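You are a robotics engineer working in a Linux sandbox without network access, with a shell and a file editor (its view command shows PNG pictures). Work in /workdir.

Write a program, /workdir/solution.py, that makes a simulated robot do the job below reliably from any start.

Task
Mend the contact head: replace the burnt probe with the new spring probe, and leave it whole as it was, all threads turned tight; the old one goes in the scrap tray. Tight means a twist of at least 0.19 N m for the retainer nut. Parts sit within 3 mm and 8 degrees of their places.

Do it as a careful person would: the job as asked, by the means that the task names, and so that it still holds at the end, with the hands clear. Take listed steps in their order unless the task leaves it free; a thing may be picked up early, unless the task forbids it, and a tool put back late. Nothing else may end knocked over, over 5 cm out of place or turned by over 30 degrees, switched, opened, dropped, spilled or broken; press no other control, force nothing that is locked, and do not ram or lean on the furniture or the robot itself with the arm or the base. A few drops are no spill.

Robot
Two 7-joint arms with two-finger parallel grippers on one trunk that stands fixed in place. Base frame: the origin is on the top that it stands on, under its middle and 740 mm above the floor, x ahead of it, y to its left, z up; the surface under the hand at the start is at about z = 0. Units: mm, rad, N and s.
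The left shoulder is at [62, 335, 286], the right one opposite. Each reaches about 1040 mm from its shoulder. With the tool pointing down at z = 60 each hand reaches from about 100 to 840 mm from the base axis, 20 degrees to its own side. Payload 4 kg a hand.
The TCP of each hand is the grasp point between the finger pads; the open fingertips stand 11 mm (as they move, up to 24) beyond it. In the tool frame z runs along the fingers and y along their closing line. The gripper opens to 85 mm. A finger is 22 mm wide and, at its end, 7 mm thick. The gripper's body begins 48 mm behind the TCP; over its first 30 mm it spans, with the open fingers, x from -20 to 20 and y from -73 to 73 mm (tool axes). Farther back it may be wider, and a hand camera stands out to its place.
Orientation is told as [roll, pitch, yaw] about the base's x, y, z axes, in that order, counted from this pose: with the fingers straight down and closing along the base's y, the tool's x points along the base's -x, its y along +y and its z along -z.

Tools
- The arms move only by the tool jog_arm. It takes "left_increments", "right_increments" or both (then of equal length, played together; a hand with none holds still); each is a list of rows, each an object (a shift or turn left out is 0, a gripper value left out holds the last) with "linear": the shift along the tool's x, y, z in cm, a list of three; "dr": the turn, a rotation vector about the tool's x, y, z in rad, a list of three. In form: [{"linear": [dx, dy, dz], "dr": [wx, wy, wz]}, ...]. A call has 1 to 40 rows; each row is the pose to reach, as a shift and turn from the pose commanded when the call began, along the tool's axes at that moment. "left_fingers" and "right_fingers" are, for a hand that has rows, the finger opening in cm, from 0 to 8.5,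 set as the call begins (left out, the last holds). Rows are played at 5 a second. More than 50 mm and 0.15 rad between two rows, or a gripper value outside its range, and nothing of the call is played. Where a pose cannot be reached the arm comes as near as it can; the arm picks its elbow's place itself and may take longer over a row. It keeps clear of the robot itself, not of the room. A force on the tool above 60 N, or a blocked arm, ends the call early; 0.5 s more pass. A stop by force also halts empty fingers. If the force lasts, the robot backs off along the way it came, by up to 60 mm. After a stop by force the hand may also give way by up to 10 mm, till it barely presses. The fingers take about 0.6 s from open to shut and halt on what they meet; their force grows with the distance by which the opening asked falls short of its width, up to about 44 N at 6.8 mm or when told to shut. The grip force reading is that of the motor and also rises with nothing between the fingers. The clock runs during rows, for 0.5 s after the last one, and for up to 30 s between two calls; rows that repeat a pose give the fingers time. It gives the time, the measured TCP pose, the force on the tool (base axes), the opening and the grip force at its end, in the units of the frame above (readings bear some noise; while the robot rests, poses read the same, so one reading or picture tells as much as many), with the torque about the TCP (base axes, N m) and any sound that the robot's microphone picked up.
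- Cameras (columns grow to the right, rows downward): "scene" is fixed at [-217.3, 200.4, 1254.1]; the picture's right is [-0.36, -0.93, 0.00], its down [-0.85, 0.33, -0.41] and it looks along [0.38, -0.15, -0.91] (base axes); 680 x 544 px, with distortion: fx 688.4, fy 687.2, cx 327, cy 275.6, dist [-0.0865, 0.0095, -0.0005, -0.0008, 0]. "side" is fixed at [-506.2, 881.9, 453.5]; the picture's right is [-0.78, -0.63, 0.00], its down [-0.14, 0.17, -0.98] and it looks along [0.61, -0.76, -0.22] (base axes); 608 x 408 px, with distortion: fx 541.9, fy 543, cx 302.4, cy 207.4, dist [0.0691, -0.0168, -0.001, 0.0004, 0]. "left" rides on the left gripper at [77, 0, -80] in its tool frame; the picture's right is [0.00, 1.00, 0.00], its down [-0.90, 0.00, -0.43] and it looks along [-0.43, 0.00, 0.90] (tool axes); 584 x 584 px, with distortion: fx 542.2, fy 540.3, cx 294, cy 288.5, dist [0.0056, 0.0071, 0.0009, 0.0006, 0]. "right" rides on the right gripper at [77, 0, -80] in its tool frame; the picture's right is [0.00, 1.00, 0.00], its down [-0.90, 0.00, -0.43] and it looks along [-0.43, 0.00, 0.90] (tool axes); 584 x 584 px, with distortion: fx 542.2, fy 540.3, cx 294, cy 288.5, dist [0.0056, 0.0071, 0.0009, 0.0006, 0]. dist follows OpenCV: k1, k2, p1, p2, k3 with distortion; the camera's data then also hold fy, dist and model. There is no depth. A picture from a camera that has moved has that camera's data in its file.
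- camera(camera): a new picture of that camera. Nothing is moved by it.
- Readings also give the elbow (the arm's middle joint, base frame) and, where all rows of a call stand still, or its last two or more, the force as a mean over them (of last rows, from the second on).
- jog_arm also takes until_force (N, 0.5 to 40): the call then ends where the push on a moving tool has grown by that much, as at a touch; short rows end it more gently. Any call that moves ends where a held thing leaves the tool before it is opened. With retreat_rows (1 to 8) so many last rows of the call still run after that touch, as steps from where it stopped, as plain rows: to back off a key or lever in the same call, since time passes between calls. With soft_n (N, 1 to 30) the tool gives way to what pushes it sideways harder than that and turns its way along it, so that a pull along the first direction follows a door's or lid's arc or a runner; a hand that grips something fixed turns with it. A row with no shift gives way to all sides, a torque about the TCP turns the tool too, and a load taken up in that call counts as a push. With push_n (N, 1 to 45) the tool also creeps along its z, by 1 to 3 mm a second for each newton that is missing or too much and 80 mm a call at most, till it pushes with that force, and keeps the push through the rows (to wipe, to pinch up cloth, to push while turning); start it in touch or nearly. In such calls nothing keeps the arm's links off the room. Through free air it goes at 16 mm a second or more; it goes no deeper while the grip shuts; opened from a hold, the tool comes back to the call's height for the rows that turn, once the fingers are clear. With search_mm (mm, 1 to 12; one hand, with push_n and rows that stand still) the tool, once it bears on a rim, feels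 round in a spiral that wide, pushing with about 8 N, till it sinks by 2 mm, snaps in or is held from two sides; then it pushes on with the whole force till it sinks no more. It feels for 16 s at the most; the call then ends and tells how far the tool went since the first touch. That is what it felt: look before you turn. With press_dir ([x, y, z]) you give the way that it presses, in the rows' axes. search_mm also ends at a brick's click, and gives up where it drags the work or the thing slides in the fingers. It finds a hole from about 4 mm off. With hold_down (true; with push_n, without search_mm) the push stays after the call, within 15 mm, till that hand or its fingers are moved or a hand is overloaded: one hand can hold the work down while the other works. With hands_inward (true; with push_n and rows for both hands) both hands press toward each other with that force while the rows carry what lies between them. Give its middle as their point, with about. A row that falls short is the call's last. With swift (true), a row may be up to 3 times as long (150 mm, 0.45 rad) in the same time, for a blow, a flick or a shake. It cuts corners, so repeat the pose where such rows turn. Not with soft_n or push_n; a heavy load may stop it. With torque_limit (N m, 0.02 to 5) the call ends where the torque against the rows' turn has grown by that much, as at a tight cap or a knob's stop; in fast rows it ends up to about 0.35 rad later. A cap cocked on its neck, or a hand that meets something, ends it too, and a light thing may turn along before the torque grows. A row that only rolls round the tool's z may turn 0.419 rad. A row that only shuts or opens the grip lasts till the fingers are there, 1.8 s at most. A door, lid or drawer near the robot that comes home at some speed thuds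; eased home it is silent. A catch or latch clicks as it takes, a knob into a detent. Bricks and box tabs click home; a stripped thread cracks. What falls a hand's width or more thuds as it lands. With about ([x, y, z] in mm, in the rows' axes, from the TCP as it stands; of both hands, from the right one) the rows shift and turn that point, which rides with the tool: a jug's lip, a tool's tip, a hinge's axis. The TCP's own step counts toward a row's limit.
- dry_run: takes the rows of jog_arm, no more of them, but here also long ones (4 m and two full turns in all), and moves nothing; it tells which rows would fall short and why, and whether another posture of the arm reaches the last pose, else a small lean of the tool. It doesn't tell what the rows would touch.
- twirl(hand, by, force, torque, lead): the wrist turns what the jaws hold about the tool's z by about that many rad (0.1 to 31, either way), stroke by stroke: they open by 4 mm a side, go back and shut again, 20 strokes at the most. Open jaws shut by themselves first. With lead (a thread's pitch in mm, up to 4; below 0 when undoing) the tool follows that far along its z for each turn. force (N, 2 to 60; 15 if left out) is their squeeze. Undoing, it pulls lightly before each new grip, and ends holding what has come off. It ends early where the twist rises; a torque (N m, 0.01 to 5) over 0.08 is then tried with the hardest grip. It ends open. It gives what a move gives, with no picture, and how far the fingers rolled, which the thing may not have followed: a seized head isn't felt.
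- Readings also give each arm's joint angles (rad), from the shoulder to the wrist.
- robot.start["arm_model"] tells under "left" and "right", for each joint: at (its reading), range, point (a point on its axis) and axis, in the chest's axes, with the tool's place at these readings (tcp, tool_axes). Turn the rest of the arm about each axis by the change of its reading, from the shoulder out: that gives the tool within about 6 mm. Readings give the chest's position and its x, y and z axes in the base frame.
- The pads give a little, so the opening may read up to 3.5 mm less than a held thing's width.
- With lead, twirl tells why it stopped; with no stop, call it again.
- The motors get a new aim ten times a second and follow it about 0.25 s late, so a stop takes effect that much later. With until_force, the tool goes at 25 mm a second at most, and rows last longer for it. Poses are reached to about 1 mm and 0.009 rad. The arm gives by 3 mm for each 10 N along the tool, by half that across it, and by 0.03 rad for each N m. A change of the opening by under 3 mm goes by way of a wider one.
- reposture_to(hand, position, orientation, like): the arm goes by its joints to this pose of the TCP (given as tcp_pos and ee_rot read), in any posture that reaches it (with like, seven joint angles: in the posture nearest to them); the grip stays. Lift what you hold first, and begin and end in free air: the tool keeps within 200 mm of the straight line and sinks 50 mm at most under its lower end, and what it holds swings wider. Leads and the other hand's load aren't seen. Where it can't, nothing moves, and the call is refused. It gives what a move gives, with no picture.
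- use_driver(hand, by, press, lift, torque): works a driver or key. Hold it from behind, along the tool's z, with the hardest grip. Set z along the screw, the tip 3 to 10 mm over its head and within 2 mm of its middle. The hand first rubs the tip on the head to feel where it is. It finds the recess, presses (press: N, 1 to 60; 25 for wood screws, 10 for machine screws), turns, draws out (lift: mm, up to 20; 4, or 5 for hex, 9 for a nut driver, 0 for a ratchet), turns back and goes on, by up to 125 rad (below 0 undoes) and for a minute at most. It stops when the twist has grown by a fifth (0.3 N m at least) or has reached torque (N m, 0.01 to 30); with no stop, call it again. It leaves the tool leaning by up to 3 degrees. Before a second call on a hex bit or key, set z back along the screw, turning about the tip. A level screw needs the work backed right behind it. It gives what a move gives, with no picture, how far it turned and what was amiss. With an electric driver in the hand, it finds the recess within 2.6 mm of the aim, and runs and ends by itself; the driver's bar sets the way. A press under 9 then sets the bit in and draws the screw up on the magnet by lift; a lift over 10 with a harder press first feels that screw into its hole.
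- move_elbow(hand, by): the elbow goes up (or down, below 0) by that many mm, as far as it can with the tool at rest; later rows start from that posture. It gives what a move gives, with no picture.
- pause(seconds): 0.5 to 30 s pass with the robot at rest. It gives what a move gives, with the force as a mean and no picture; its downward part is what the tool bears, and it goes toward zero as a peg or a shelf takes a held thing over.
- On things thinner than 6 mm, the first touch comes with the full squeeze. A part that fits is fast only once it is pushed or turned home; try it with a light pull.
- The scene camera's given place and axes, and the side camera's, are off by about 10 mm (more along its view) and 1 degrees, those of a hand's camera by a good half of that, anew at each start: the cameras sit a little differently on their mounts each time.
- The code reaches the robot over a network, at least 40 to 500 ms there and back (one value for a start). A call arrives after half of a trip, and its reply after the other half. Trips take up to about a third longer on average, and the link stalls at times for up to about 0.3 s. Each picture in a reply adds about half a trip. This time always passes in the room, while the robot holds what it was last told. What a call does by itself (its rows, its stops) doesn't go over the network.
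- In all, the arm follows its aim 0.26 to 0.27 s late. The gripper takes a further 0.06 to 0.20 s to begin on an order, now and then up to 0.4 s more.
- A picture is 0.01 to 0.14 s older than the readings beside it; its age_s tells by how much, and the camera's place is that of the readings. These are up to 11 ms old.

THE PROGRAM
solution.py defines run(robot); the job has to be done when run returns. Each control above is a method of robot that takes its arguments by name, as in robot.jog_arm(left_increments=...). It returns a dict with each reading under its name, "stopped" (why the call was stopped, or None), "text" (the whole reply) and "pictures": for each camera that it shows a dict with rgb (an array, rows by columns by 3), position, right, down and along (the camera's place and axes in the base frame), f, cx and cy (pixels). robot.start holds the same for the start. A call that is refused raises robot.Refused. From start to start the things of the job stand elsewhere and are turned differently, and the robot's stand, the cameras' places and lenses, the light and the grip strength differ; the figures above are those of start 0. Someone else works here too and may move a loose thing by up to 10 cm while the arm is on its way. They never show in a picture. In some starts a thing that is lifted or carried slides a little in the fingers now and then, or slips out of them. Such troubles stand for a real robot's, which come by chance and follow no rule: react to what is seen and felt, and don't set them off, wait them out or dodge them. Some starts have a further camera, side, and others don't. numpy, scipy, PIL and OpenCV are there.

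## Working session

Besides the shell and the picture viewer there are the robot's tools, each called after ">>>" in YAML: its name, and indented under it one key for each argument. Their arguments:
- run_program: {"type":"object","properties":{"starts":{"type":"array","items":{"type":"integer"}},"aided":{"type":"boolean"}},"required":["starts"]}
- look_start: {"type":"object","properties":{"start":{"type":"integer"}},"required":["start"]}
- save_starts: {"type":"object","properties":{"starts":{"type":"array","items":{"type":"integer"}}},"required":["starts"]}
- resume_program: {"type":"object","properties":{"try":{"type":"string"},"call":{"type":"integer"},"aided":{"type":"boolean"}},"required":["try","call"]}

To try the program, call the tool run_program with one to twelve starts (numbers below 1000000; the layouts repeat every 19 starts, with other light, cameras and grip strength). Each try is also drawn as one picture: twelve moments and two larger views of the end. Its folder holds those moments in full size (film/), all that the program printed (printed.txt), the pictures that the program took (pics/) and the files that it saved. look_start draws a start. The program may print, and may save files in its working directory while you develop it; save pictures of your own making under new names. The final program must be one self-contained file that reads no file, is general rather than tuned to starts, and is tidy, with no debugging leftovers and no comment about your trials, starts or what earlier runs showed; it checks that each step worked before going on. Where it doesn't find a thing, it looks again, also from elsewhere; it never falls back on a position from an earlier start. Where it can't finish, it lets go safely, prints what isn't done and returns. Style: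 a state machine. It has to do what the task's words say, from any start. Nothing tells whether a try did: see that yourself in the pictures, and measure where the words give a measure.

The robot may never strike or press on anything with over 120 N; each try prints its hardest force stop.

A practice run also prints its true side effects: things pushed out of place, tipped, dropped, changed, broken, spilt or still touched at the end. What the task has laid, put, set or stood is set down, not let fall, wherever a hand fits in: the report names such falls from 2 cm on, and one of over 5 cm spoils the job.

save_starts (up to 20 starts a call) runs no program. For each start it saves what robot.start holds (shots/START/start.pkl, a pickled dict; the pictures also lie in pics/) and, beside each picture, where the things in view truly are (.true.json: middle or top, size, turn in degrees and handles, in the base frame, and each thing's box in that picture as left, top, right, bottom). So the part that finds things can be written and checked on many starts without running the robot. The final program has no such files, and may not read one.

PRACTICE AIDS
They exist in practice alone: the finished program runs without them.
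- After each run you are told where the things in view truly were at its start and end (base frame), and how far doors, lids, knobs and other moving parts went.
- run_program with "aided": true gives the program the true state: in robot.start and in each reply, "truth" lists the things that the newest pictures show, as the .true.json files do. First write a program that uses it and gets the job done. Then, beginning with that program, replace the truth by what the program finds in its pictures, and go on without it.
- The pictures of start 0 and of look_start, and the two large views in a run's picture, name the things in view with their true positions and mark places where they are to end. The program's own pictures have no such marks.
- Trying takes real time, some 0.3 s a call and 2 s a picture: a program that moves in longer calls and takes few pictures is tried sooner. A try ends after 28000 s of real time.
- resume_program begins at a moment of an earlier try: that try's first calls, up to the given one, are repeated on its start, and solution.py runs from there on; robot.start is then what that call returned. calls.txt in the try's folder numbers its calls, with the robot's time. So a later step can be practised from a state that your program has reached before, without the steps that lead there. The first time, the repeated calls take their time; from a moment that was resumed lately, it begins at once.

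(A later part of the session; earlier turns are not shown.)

```bash
cd /workdir; ls; ls dev runs shots; cat dev/xlib.py; cat dev/geo.py; cat dev/mont.py
```

```text
dev
pics
runs
shots
solution.py
start0
v
dev:
a1.py
a2.py
a3.py
e1.py
e2.py
e3.py
e4.py
e5.py
e6.py
e7.py
geo.py
mont.py
xlib.py

runs:
002_start9
003_start9
004_start9
005_start9
006_start9
007_start7
008_start9

shots:
0
1
10
11
12
13
14
15
16
17
18
2
3
4
5
6
7
8
9
import numpy as np, cv2, pickle, json, time
from scipy.spatial.transform import Rotation as Rot
R0 = np.diag([-1.0, 1.0, -1.0])
def rz(a): return Rot.from_euler('z', a).as_matrix()
def down(yaw): return rz(yaw) @ R0
class X:
    def __init__(s, robot):
        s.r = robot; s.last = robot.start; s.n = 0; s.log=[]
    def pose(s, h):
        return np.array(s.last[h+'_tcp_pos'], float), Rot.from_euler('xyz', s.last[h+'_ee_rot']).as_matrix() @ R0
    def call(s, name, quiet=False, **kw):
        t=time.time()
        r = getattr(s.r, name)(**kw)
        if 'left_tcp_pos' in r: s.last = r
        if not quiet:
            print('---', name, {k: v for k, v in kw.items() if 'increments' not in k}, 'pics', list(r.get('pictures', {})), 'real %.1f' % (time.time()-t))
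            print(r['text'])
        return r
    def brief(s,h,tag=''):
        r=s.last
        print(tag,h,'t',r['time'],'p',r[h+'_tcp_pos'],'rot',r[h+'_ee_rot'],'F',r[h+'_force'],'M',r[h+'_moment'],'w',r[h+'_width'],'g',r[h+'_grasp_force'],'q',r[h+'_joint angles'],'stop',r['stopped'])
    def rows(s, h, p, R, step=40, rstep=0.12, hold=0):
        p0, Rc = s.pose(h)
        d = Rc.T @ (np.array(p, float) - p0); w = Rot.from_matrix(Rc.T @ R).as_rotvec()
        n = int(max(1, np.ceil(np.linalg.norm(d)/step), np.ceil(np.linalg.norm(w)/rstep)))
        rows = [{'linear': (d*k/n/10).tolist(), 'dr': (w*k/n).tolist()} for k in range(1, n+1)]
        return rows + [rows[-1]]*hold
    def move(s, h, p, R=None, fingers=None, step=40, rstep=0.12, hold=0, quiet=True, **kw):
        if R is None: R = s.pose(h)[1]
        a = {h+'_increments': s.rows(h, p, R, step, rstep, hold)}
        if fingers is not None: a[h+'_fingers'] = fingers/10
        r = s.call('jog_arm', quiet=quiet, **a, **kw)
        if quiet: s.brief(h,'move->%s'%np.round(p,1))
        return r
    def grip(s,h,w,n=1,quiet=True):
        r=s.call('jog_arm',quiet=quiet,**{h+'_increments':[{'linear':[0,0,0]}]*n,h+'_fingers':w/10})
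        if quiet: s.brief(h,'grip %s'%w)
        return r
    def pic(s, cam, tag=''):
        r = s.r.camera(camera=cam)
        p = dict(r['pictures'][cam]); p['truth'] = r.get('truth'); p['tag']=tag; p['cam']=cam
        p['read'] = {k: v for k, v in r.items() if k not in ('pictures','truth')}
        p['last'] = {k: v for k, v in s.last.items() if k not in ('pictures','truth')}
        pickle.dump(p, open('x%03d_%s.pkl' % (s.n, tag), 'wb')); s.n += 1
        return p
def thing(truth, name):
    t = truth['things'] if isinstance(truth, dict) else truth
    return [x for x in t if x['name'] == name and 'centre' in x]
def lookat(target, yaw, tilt, dist):
    """tool pose so that the camera looks at target from dist; tilt about tool y"""
    R = down(yaw) @ Rot.from_euler('y', tilt).as_matrix()
    along = R @ np.array([-0.43, 0, 0.9027])
    c = np.array(target, float) - along*dist
    return c - R @ np.array([77., 0, -80]), R
def tr(x, names=None):
    r=x.r.camera(camera='scene')
    for t in r['truth']:
        if 'centre' in t and t['name'] not in('leaflet','spares block','scrap tray'): print('    T',t['name'],t['centre'],t['yaw'],t['tilt'],t['foot_top_z'])
def fine(x,h,p,R,**kw):
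    x.move(h,p,R,**kw)
    for k in range(2):
        e=np.array(p)-x.pose(h)[0]
        if np.abs(e[:2]).max()<0.6: break
        x.move(h,p,R)
def rel(x,h,d,step=2,**kw):
    p,R=x.pose(h); return x.move(h,p+np.array(d,float),R,step=step,**kw)
import numpy as np, cv2, pickle, glob
from scipy.spatial.transform import Rotation as Rot
np.set_printoptions(precision=3,suppress=True,linewidth=160)
R0=np.diag([-1.,1,-1])
def K(p): return np.array([[p['f'],0,p['cx']],[0,p['fy'],p['cy']],[0,0,1.]])
def campose(p):
    C=np.array([p['right'],p['down'],p['along']]).T
    return np.array(p['position'],float), Rot.from_matrix(C).as_matrix()
def proj(p,P,pose=None):
    c,C=pose or campose(p)
    Q=(np.atleast_2d(P)-c)@C
    return cv2.projectPoints(Q.astype(float),np.zeros(3),np.zeros(3),K(p),np.array(p['dist'],float))[0].reshape(-1,2)
def rays(p,uv,pose=None):
    c,C=pose or campose(p)
    n=cv2.undistortPoints(np.array(uv,float).reshape(-1,1,2),K(p),np.array(p['dist'],float)).reshape(-1,2)
    return c,np.c_[n,np.ones(len(n))]@C.T
def onplane(p,uv,z,pose=None):
    c,d=rays(p,uv,pose); return c+d*((z-c[2])/d[:,2:3])
def rect(p,z,x0,x1,y0,y1,s,pose=None):
    xs=np.arange(x0,x1,1/s); ys=np.arange(y1,y0,-1/s)
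    X,Y=np.meshgrid(xs,ys); uv=proj(p,np.c_[X.ravel(),Y.ravel(),np.full(X.size,z)],pose).astype(np.float32)
    return cv2.remap(p['rgb'],uv[:,0].reshape(X.shape),uv[:,1].reshape(X.shape),cv2.INTER_CUBIC)
import sys, pickle, cv2, numpy as np, os
def load(f):
    if f.endswith('.pkl'): return pickle.load(open(f,'rb'))['rgb'][:,:,::-1].copy()
    return cv2.imread(f)
def mont(files,out,cols=3,scale=1.0,crop=None):
    ims=[]
    for f in files:
        im=load(f) if isinstance(f,str) else f
        if crop: im=im[crop[1]:crop[3],crop[0]:crop[2]]
        im=cv2.resize(im,None,fx=scale,fy=scale,interpolation=cv2.INTER_CUBIC if scale>1 else cv2.INTER_AREA)
        if isinstance(f,str): cv2.putText(im,'/'.join(f.split('/')[-3:]).replace('runs/','').replace('pics/',''),(5,15),0,0.45,(0,0,255),1)
        ims.append(im)
    H=max(i.shape[0] for i in ims); W=max(i.shape[1] for i in ims)
    cols=min(cols,len(ims))
    rows=(len(ims)+cols-1)//cols
    M=np.zeros((rows*H,cols*W,3),np.uint8)
    for k,im in enumerate(ims): M[k//cols*H:k//cols*H+im.shape[0],k%cols*W:k%cols*W+im.shape[1]]=im
    cv2.imwrite(out,M)
if __name__=='__main__':
    import argparse
    a=argparse.ArgumentParser(); a.add_argument('files',nargs='+'); a.add_argument('-o',default='/workdir/v/m.png'); a.add_argument('-c',type=int,default=3); a.add_argument('-s',type=float,default=1); a.add_argument('--crop',type=int,nargs=4)
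    a=a.parse_args(); mont(a.files,a.o,a.c,a.s,a.crop)
```

```bash
cd /workdir; for f in dev/e*.py; do echo "== $f"; wc -l $f; done; cat dev/e4.py; cat dev/e7.py; cat dev/a2.py
```

```text
== dev/e1.py
18 dev/e1.py
== dev/e2.py
43 dev/e2.py
== dev/e3.py
32 dev/e3.py
== dev/e4.py
52 dev/e4.py
== dev/e5.py
18 dev/e5.py
== dev/e6.py
20 dev/e6.py
== dev/e7.py
56 dev/e7.py
def run(robot):
    x = X(robot)
    h='right'
    c = np.array([470,-10,0.])
    x.call('pause',quiet=True,seconds=0.5)
    x.move(h,c+[0,0,140],down(0),fingers=45)
    x.move(h,c+[0,0,84],down(0),step=10)
    x.grip(h,0)
    x.pic(h,'r_grip')
    x.move(h,c+[0,0,104],down(0),step=2)
    x.move(h,c+[0,0,140],down(0),step=10)
    x.pic(h,'r_up')
    tr(x)
    x.move(h,c+[-30,-190,140],down(0),step=20)
    x.move(h,c+[-30,-190,35],down(0),step=20)
    x.move(h,c+[-30,-190,15],down(0),step=2,until_force=3)
    x.grip(h,45)
    x.move(h,c+[-30,-190,120],down(0),step=20)
    x.pic(h,'r_down')
    x.move(h,c+[0,0,150],down(0),step=30,fingers=85)
    for i,(yaw,tilt,d) in enumerate([(0,0,170),(0,0.44,170),(-np.pi/2,0,170),(-np.pi/2,0.44,170),(-np.pi,0,170),(-3*np.pi/2,0,170),(-3*np.pi/2,-0.4,170)]):
        p,R=lookat(c+[0,0,50],yaw,tilt,d)
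        x.move(h,p,R)
        x.pic(h,'p%d'%i)
    x.move(h,c+[26,0,130],down(-np.pi),fingers=30)
    x.move(h,c+[26,0,130],down(0),fingers=30)
    x.move(h,c+[26,0,76],down(0),step=10)
    x.pic(h,'b_at')
    x.grip(h,0)
    x.pic(h,'b_grip')
    x.move(h,c+[26,0,96],down(0),step=2)
    x.move(h,c+[26,0,140],down(0),step=10)
    x.pic(h,'b_up')
    tr(x)
    x.move(h,[700,0,140],down(0),step=20)
    x.move(h,[700,0,60],down(0),step=20)
    x.move(h,[700,0,35],down(0),step=2,until_force=3)
    x.grip(h,30)
    x.move(h,[700,0,140],down(0),step=20)
    x.pic(h,'b_down')
    tr(x)
    x.move(h,c+[0,0,150],down(0),step=30,fingers=85)
    for i,(yaw,tilt,d) in enumerate([(0,0,150),(0,0.44,150),(-np.pi/2,0,150)]):
        p,R=lookat(c+[26,0,50],yaw,tilt,d)
        x.move(h,p,R)
        x.pic(h,'h%d'%i)
    s=np.array([219,-92,23.])
    x.move(h,s+[0,0,130],down(-np.pi/2),fingers=85)
    for i,(yaw,tilt,d) in enumerate([(-np.pi/2,0,150),(-np.pi,0,150),(-np.pi,-0.5,150)]):
        p,R=lookat(s,yaw,tilt,d)
        x.move(h,p,R)
        x.pic(h,'s%d'%i)
def run(robot):
    x = X(robot)
    h='right'
    c = np.array([470,-10,0.]); D=down(-np.pi)
    x.call('pause',quiet=True,seconds=0.5)
    x.move(h,[219,-92,130],down(-np.pi/2),fingers=35)
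    x.move(h,[219,-92,100],D)
    fine(x,h,[219,-92,41],D,step=15)
    x.pic(h,'s_at')
    x.grip(h,0)
    rel(x,h,[0,0,100],15)
    x.pic(h,'s_up')
    x.move(h,c+[26,0,141],D,step=20)
    for off in ([2.5,0],[1.5,0],[0,1.5],[0,0]):
        fine(x,h,c+[26+off[0],off[1],96],D,step=10)
        x.pic(h,'s_over')
        rel(x,h,[0,0,-26],1.5,until_force=6)
        x.call('pause',quiet=True,seconds=0.5); x.brief(h,'  offset %s'%off)
        if off[0]==2.5:
            r=x.call('jog_arm',right_increments=[{'linear':[0,0,0]}]*3,push_n=8,search_mm=4)
    x.grip(h,30)
    rel(x,h,[0,0,70],15)
    x.pic(h,'s_in')
    tr(x)
    x.move(h,[440,-200,140],D,fingers=45)
    x.pic(h,'r_look')
    fine(x,h,[440,-200,25.5],D,step=15)
    x.grip(h,0)
    rel(x,h,[0,0,110],15)
    x.move(h,c+[0,0,135],D,step=20)
    tr(x)
    for off in ([3,0],[2,0],[0,2],[0,0]):
        fine(x,h,c+[off[0],off[1],113],D,step=10)
        x.pic(h,'r_over')
        rel(x,h,[0,0,-30],1.5,until_force=6)
        x.call('pause',quiet=True,seconds=0.5); x.brief(h,'  offset %s'%off)
    x.grip(h,45)
    rel(x,h,[0,0,70],15)
    x.pic(h,'r_in')
    tr(x)
    x.move(h,[470,-121,140],D,fingers=45)
    x.pic(h,'n_look')
    fine(x,h,[470,-121,33],D,step=15)
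    x.grip(h,0)
    rel(x,h,[0,0,110],15)
    x.move(h,c+[0,0,135],D,step=20)
    for off in ([3,0],[2,0],[1,0],[0,0]):
        fine(x,h,c+[off[0],off[1],122],D,step=10)
        x.pic(h,'n_over')
        rel(x,h,[0,0,-20],1.5,until_force=4)
        x.call('pause',quiet=True,seconds=0.5); x.brief(h,'  offset %s'%off)
    for k in range(4):
        r=x.call('twirl',hand=h,by=31,force=15,lead=1.25,torque=0.3)
        tr(x)
        if r['stopped'] or 'stopped' in r['text']: break
    x.pic(h,'n_in')
from geo import *
from scipy.optimize import least_squares
from scipy.ndimage import map_coordinates, gaussian_filter
fs=sorted(glob.glob('/workdir/runs/00[2345]_start9/x*.pkl'))
def bolt(p,B):
    s=8
    im=rect(p,B[2],B[0]-14,B[0]+14,B[1]-14,B[1]+14,s).astype(float).mean(2)
    uv=proj(p,B)[0]
    if not (12<uv[0]<572 and 12<uv[1]<572): return None
    g=np.log(gaussian_filter(im,1.5)+10)
    yy,xx=np.mgrid[-56:57,-56:57]; r=np.hypot(xx,yy)/s
    T=np.where((r>3.2)&(r<4.6),-1.,0); T2=np.where((r>5.4)&(r<6.8),1.,0); T=T/-T.sum()+T2/T2.sum()
    sc=cv2.filter2D(g,-1,T)[56:-56,56:-56]; j=np.unravel_index(sc.argmax(),sc.shape); c=np.array([j[1]+56,j[0]+56.])
    if sc.max()<0.6: return None
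    a=np.linspace(0,2*np.pi,48,endpoint=False); rr=np.arange(3.5,6.8,0.05)*s
    prof=map_coordinates(gaussian_filter(im,1.),[c[1]+np.outer(np.sin(a),rr),c[0]+np.outer(np.cos(a),rr)],order=1)
    d=np.gradient(prof,axis=1); k=d.argmax(1); ok=d.max(1)>0.5*np.percentile(d.max(1),75)
    if ok.mean()<0.9: return None
    P=c+np.c_[np.cos(a),np.sin(a)]*rr[k][:,None]
    f=least_squares(lambda q:np.hypot(*(P[ok]-q[:2]).T)-q[2],[*c,5*s],loss='soft_l1')
    W=np.array([B[0]-14+f.x[0]/s,B[1]+14-f.x[1]/s,B[2]])
    return proj(p,W)[0], f.x[2]/s
obs=[];P=[]
for f in fs:
    p=pickle.load(open(f,'rb')); 
    for i,(a,b) in enumerate([(1,1),(1,-1),(-1,1),(-1,-1)]):
        o=bolt(p,np.array([470+93*a,-10+24.5*b,10]))
        if o is not None: obs.append((len(P),a,b,o[0],o[1]))
    p['fn']=f; P.append(p)
print(len(obs), np.mean([o[4] for o in obs]))
Cn=np.array([[0,1,0],[-0.9026,0,-0.4305],[-0.4305,0,0.9026]]).T; cn=np.array([77,0,-80.])
def pose(p,q,mode):
    if mode=='cam':
        c,C=campose(p); R=C@Cn.T; t=c-R@cn
    else:
        l=p['last']; t=np.array(l['right_tcp_pos']); R=Rot.from_euler('xyz',l['right_ee_rot']).as_matrix()@R0
    return t+R@(cn+q[:3]), R@Rot.from_rotvec(q[3:6]/100).as_matrix()@Cn
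for mode in ('cam','tcp'):
  for free in (0,1):
    def res(q):
        out=[]
        for k,a,b,uv,_ in obs:
            th=q[11]/100*free
            B=np.array([470+q[9]*free,-10+q[10]*free,q[8]])+Rot.from_euler('z',th).apply([q[6]*a,q[7]*b,0])
            out.append(proj(P[k],B,pose(P[k],q,mode))[0]-uv)
        return np.ravel(out)
    f=least_squares(res,np.r_[np.zeros(6),93,24.5,10,0,0,0],loss='soft_l1')
    r=res(f.x).reshape(-1,2)
    print(mode,free,f.x,'rms',np.sqrt((r**2).mean()),np.median(np.abs(r)))
    if free:
        for o,e in list(zip(obs,r))[:70:2]: print('   ',P[o[0]]['fn'][14:],o[1],o[2],e)
```

```bash
cd /workdir; ls runs/*/x*.pkl | sed 's#runs/##' | tr '\n' ' '; python3 dev/mont.py $(for i in 0 1 2 3 5 6 7 8 9 10 11 12; do ls shots/$i/pics/*scene.png; done) -c 4 -s 0.7
```

```text
002_start9/x000_a.pkl 002_start9/x001_v0.pkl 002_start9/x002_v1.pkl 002_start9/x003_v2.pkl 002_start9/x004_v3.pkl 002_start9/x005_v4.pkl 002_start9/x006_v5.pkl 002_start9/x007_v6.pkl 002_start9/x008_v7.pkl 002_start9/x009_v8.pkl 003_start9/x000_g0.pkl 003_start9/x001_g1.pkl 003_start9/x002_g2.pkl 003_start9/x003_g3.pkl 003_start9/x004_n0.pkl 003_start9/x005_n1.pkl 003_start9/x006_n2.pkl 003_start9/x007_n3.pkl 003_start9/x008_n_at.pkl 003_start9/x009_n_tw.pkl 004_start9/x000_n_tw.pkl 004_start9/x001_n_tw.pkl 004_start9/x002_n_up.pkl 004_start9/x003_n_down.pkl 004_start9/x004_n_down2.pkl 004_start9/x005_r0.pkl 004_start9/x006_r1.pkl 005_start9/x000_r_grip.pkl 005_start9/x001_r_up.pkl 005_start9/x002_r_down.pkl 005_start9/x003_p0.pkl 005_start9/x004_p1.pkl 005_start9/x005_p2.pkl 005_start9/x006_p3.pkl 005_start9/x007_p4.pkl 005_start9/x008_p5.pkl 005_start9/x009_p6.pkl 005_start9/x010_b_at.pkl 005_start9/x011_b_grip.pkl 005_start9/x012_b_up.pkl 005_start9/x013_b_down.pkl 005_start9/x014_h0.pkl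 005_start9/x015_h1.pkl 005_start9/x016_h2.pkl 005_start9/x017_s0.pkl 005_start9/x018_s1.pkl 005_start9/x019_s2.pkl 007_start7/x000_hand.pkl 007_start7/x001_hand.pkl 007_start7/x002_hand.pkl 007_start7/x003_hand.pkl 007_start7/x004_hand.pkl 007_start7/x005_base.pkl 007_start7/x006_base.pkl 007_start7/x007_base.pkl 008_start9/x000_s_at.pkl 008_start9/x001_s_up.pkl 008_start9/x002_s_over.pkl 008_start9/x003_s_over.pkl 008_start9/x004_s_over.pkl 008_start9/x005_s_over.pkl 008_start9/x006_s_in.pkl 008_start9/x007_r_look.pkl 008_start9/x008_r_over.pkl 008_start9/x009_r_over.pkl 008_start9/x010_r_over.pkl 008_start9/x011_r_over.pkl 008_start9/x012_r_in.pkl 008_start9/x013_n_look.pkl 008_start9/x014_n_over.pkl 008_start9/x015_n_over.pkl 008_start9/x016_n_over.pkl 008_start9/x017_n_over.pkl 008_start9/x018_n_in.pkl 
```

View /workdir/v/m.png

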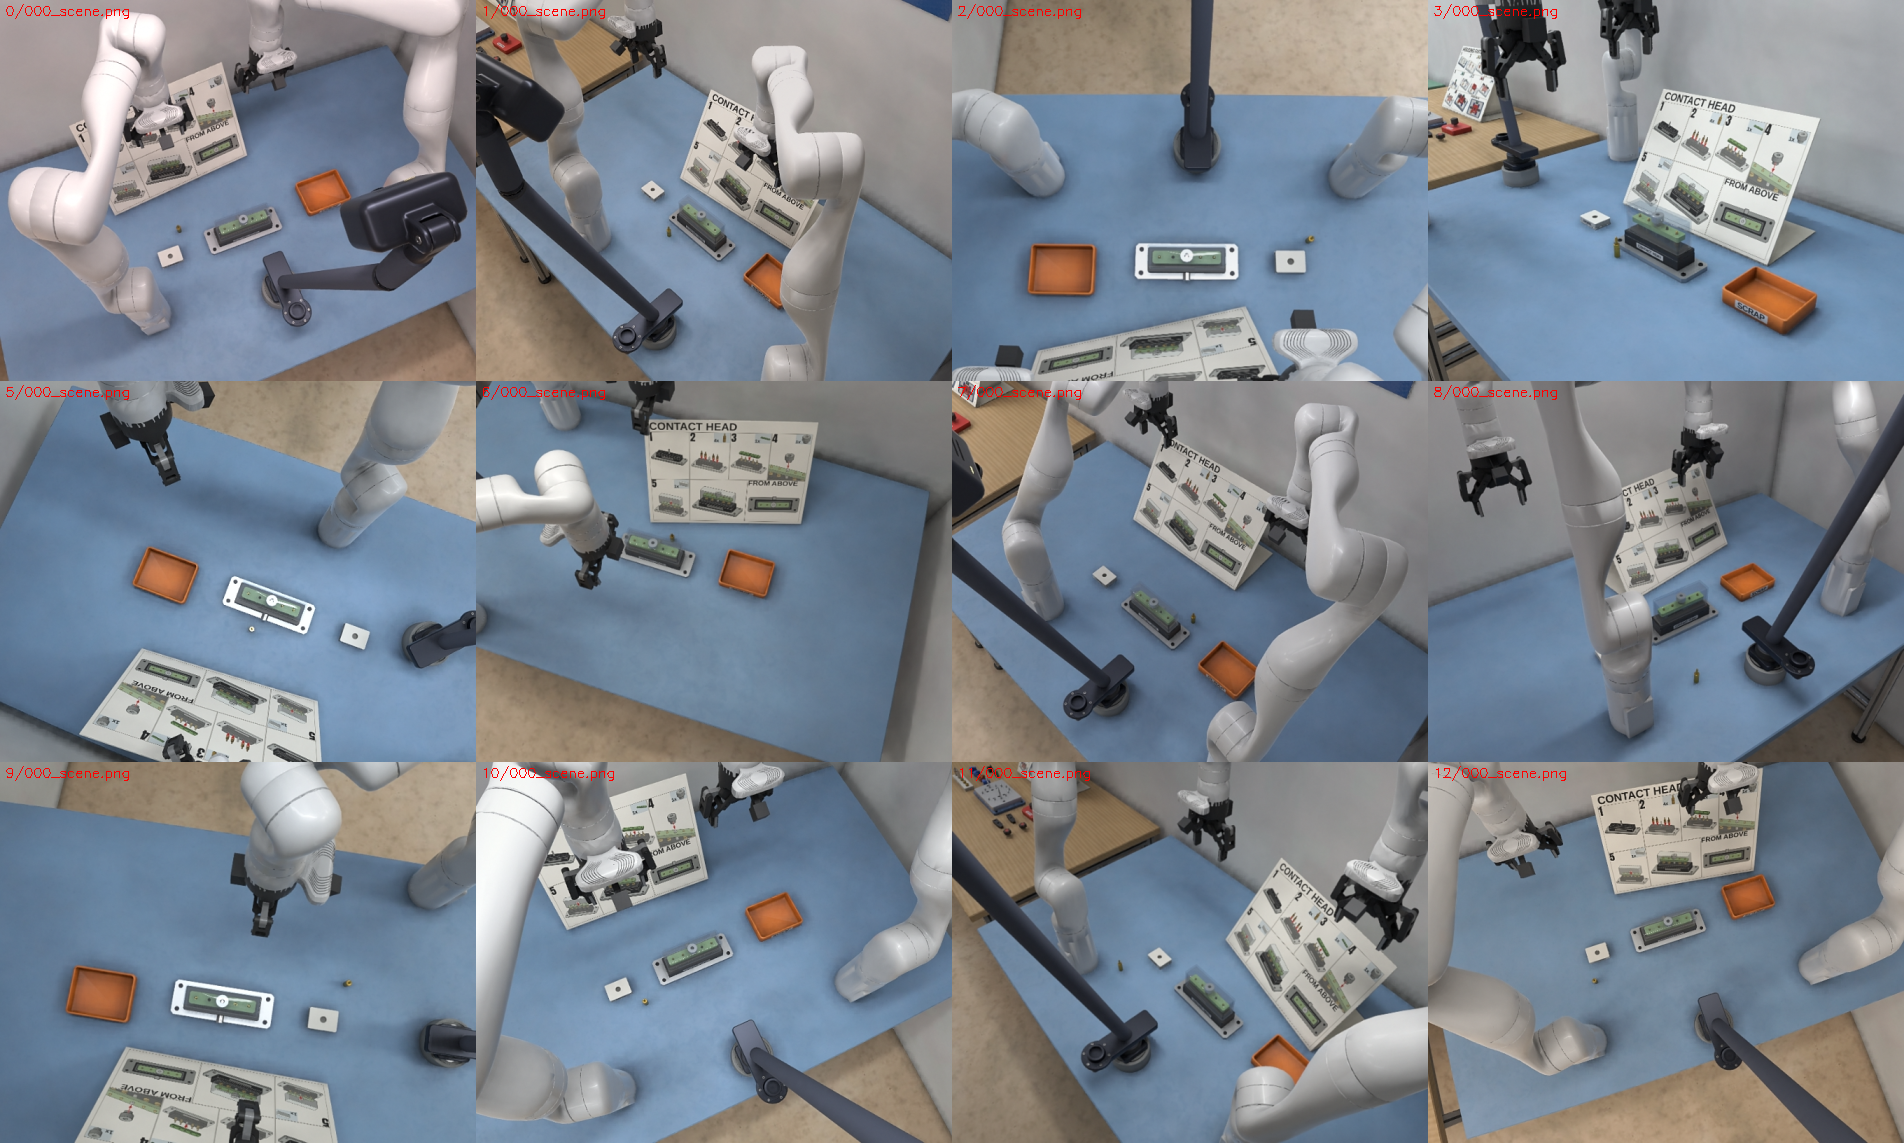

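```bash
cd /workdir; python3 dev/mont.py runs/002_start9/x00[1-6]*.pkl runs/003_start9/x00[3-8]*.pkl -c 4 -s 0.85; python3 dev/mont.py runs/005_start9/x00[1-6]*.pkl runs/005_start9/x01[1-7]*.pkl runs/008_start9/x007*.pkl runs/008_start9/x013*.pkl runs/008_start9/x008*.pkl  -c 4 -s 0.85 -o v/m2.png
```

```text
(no output)
```

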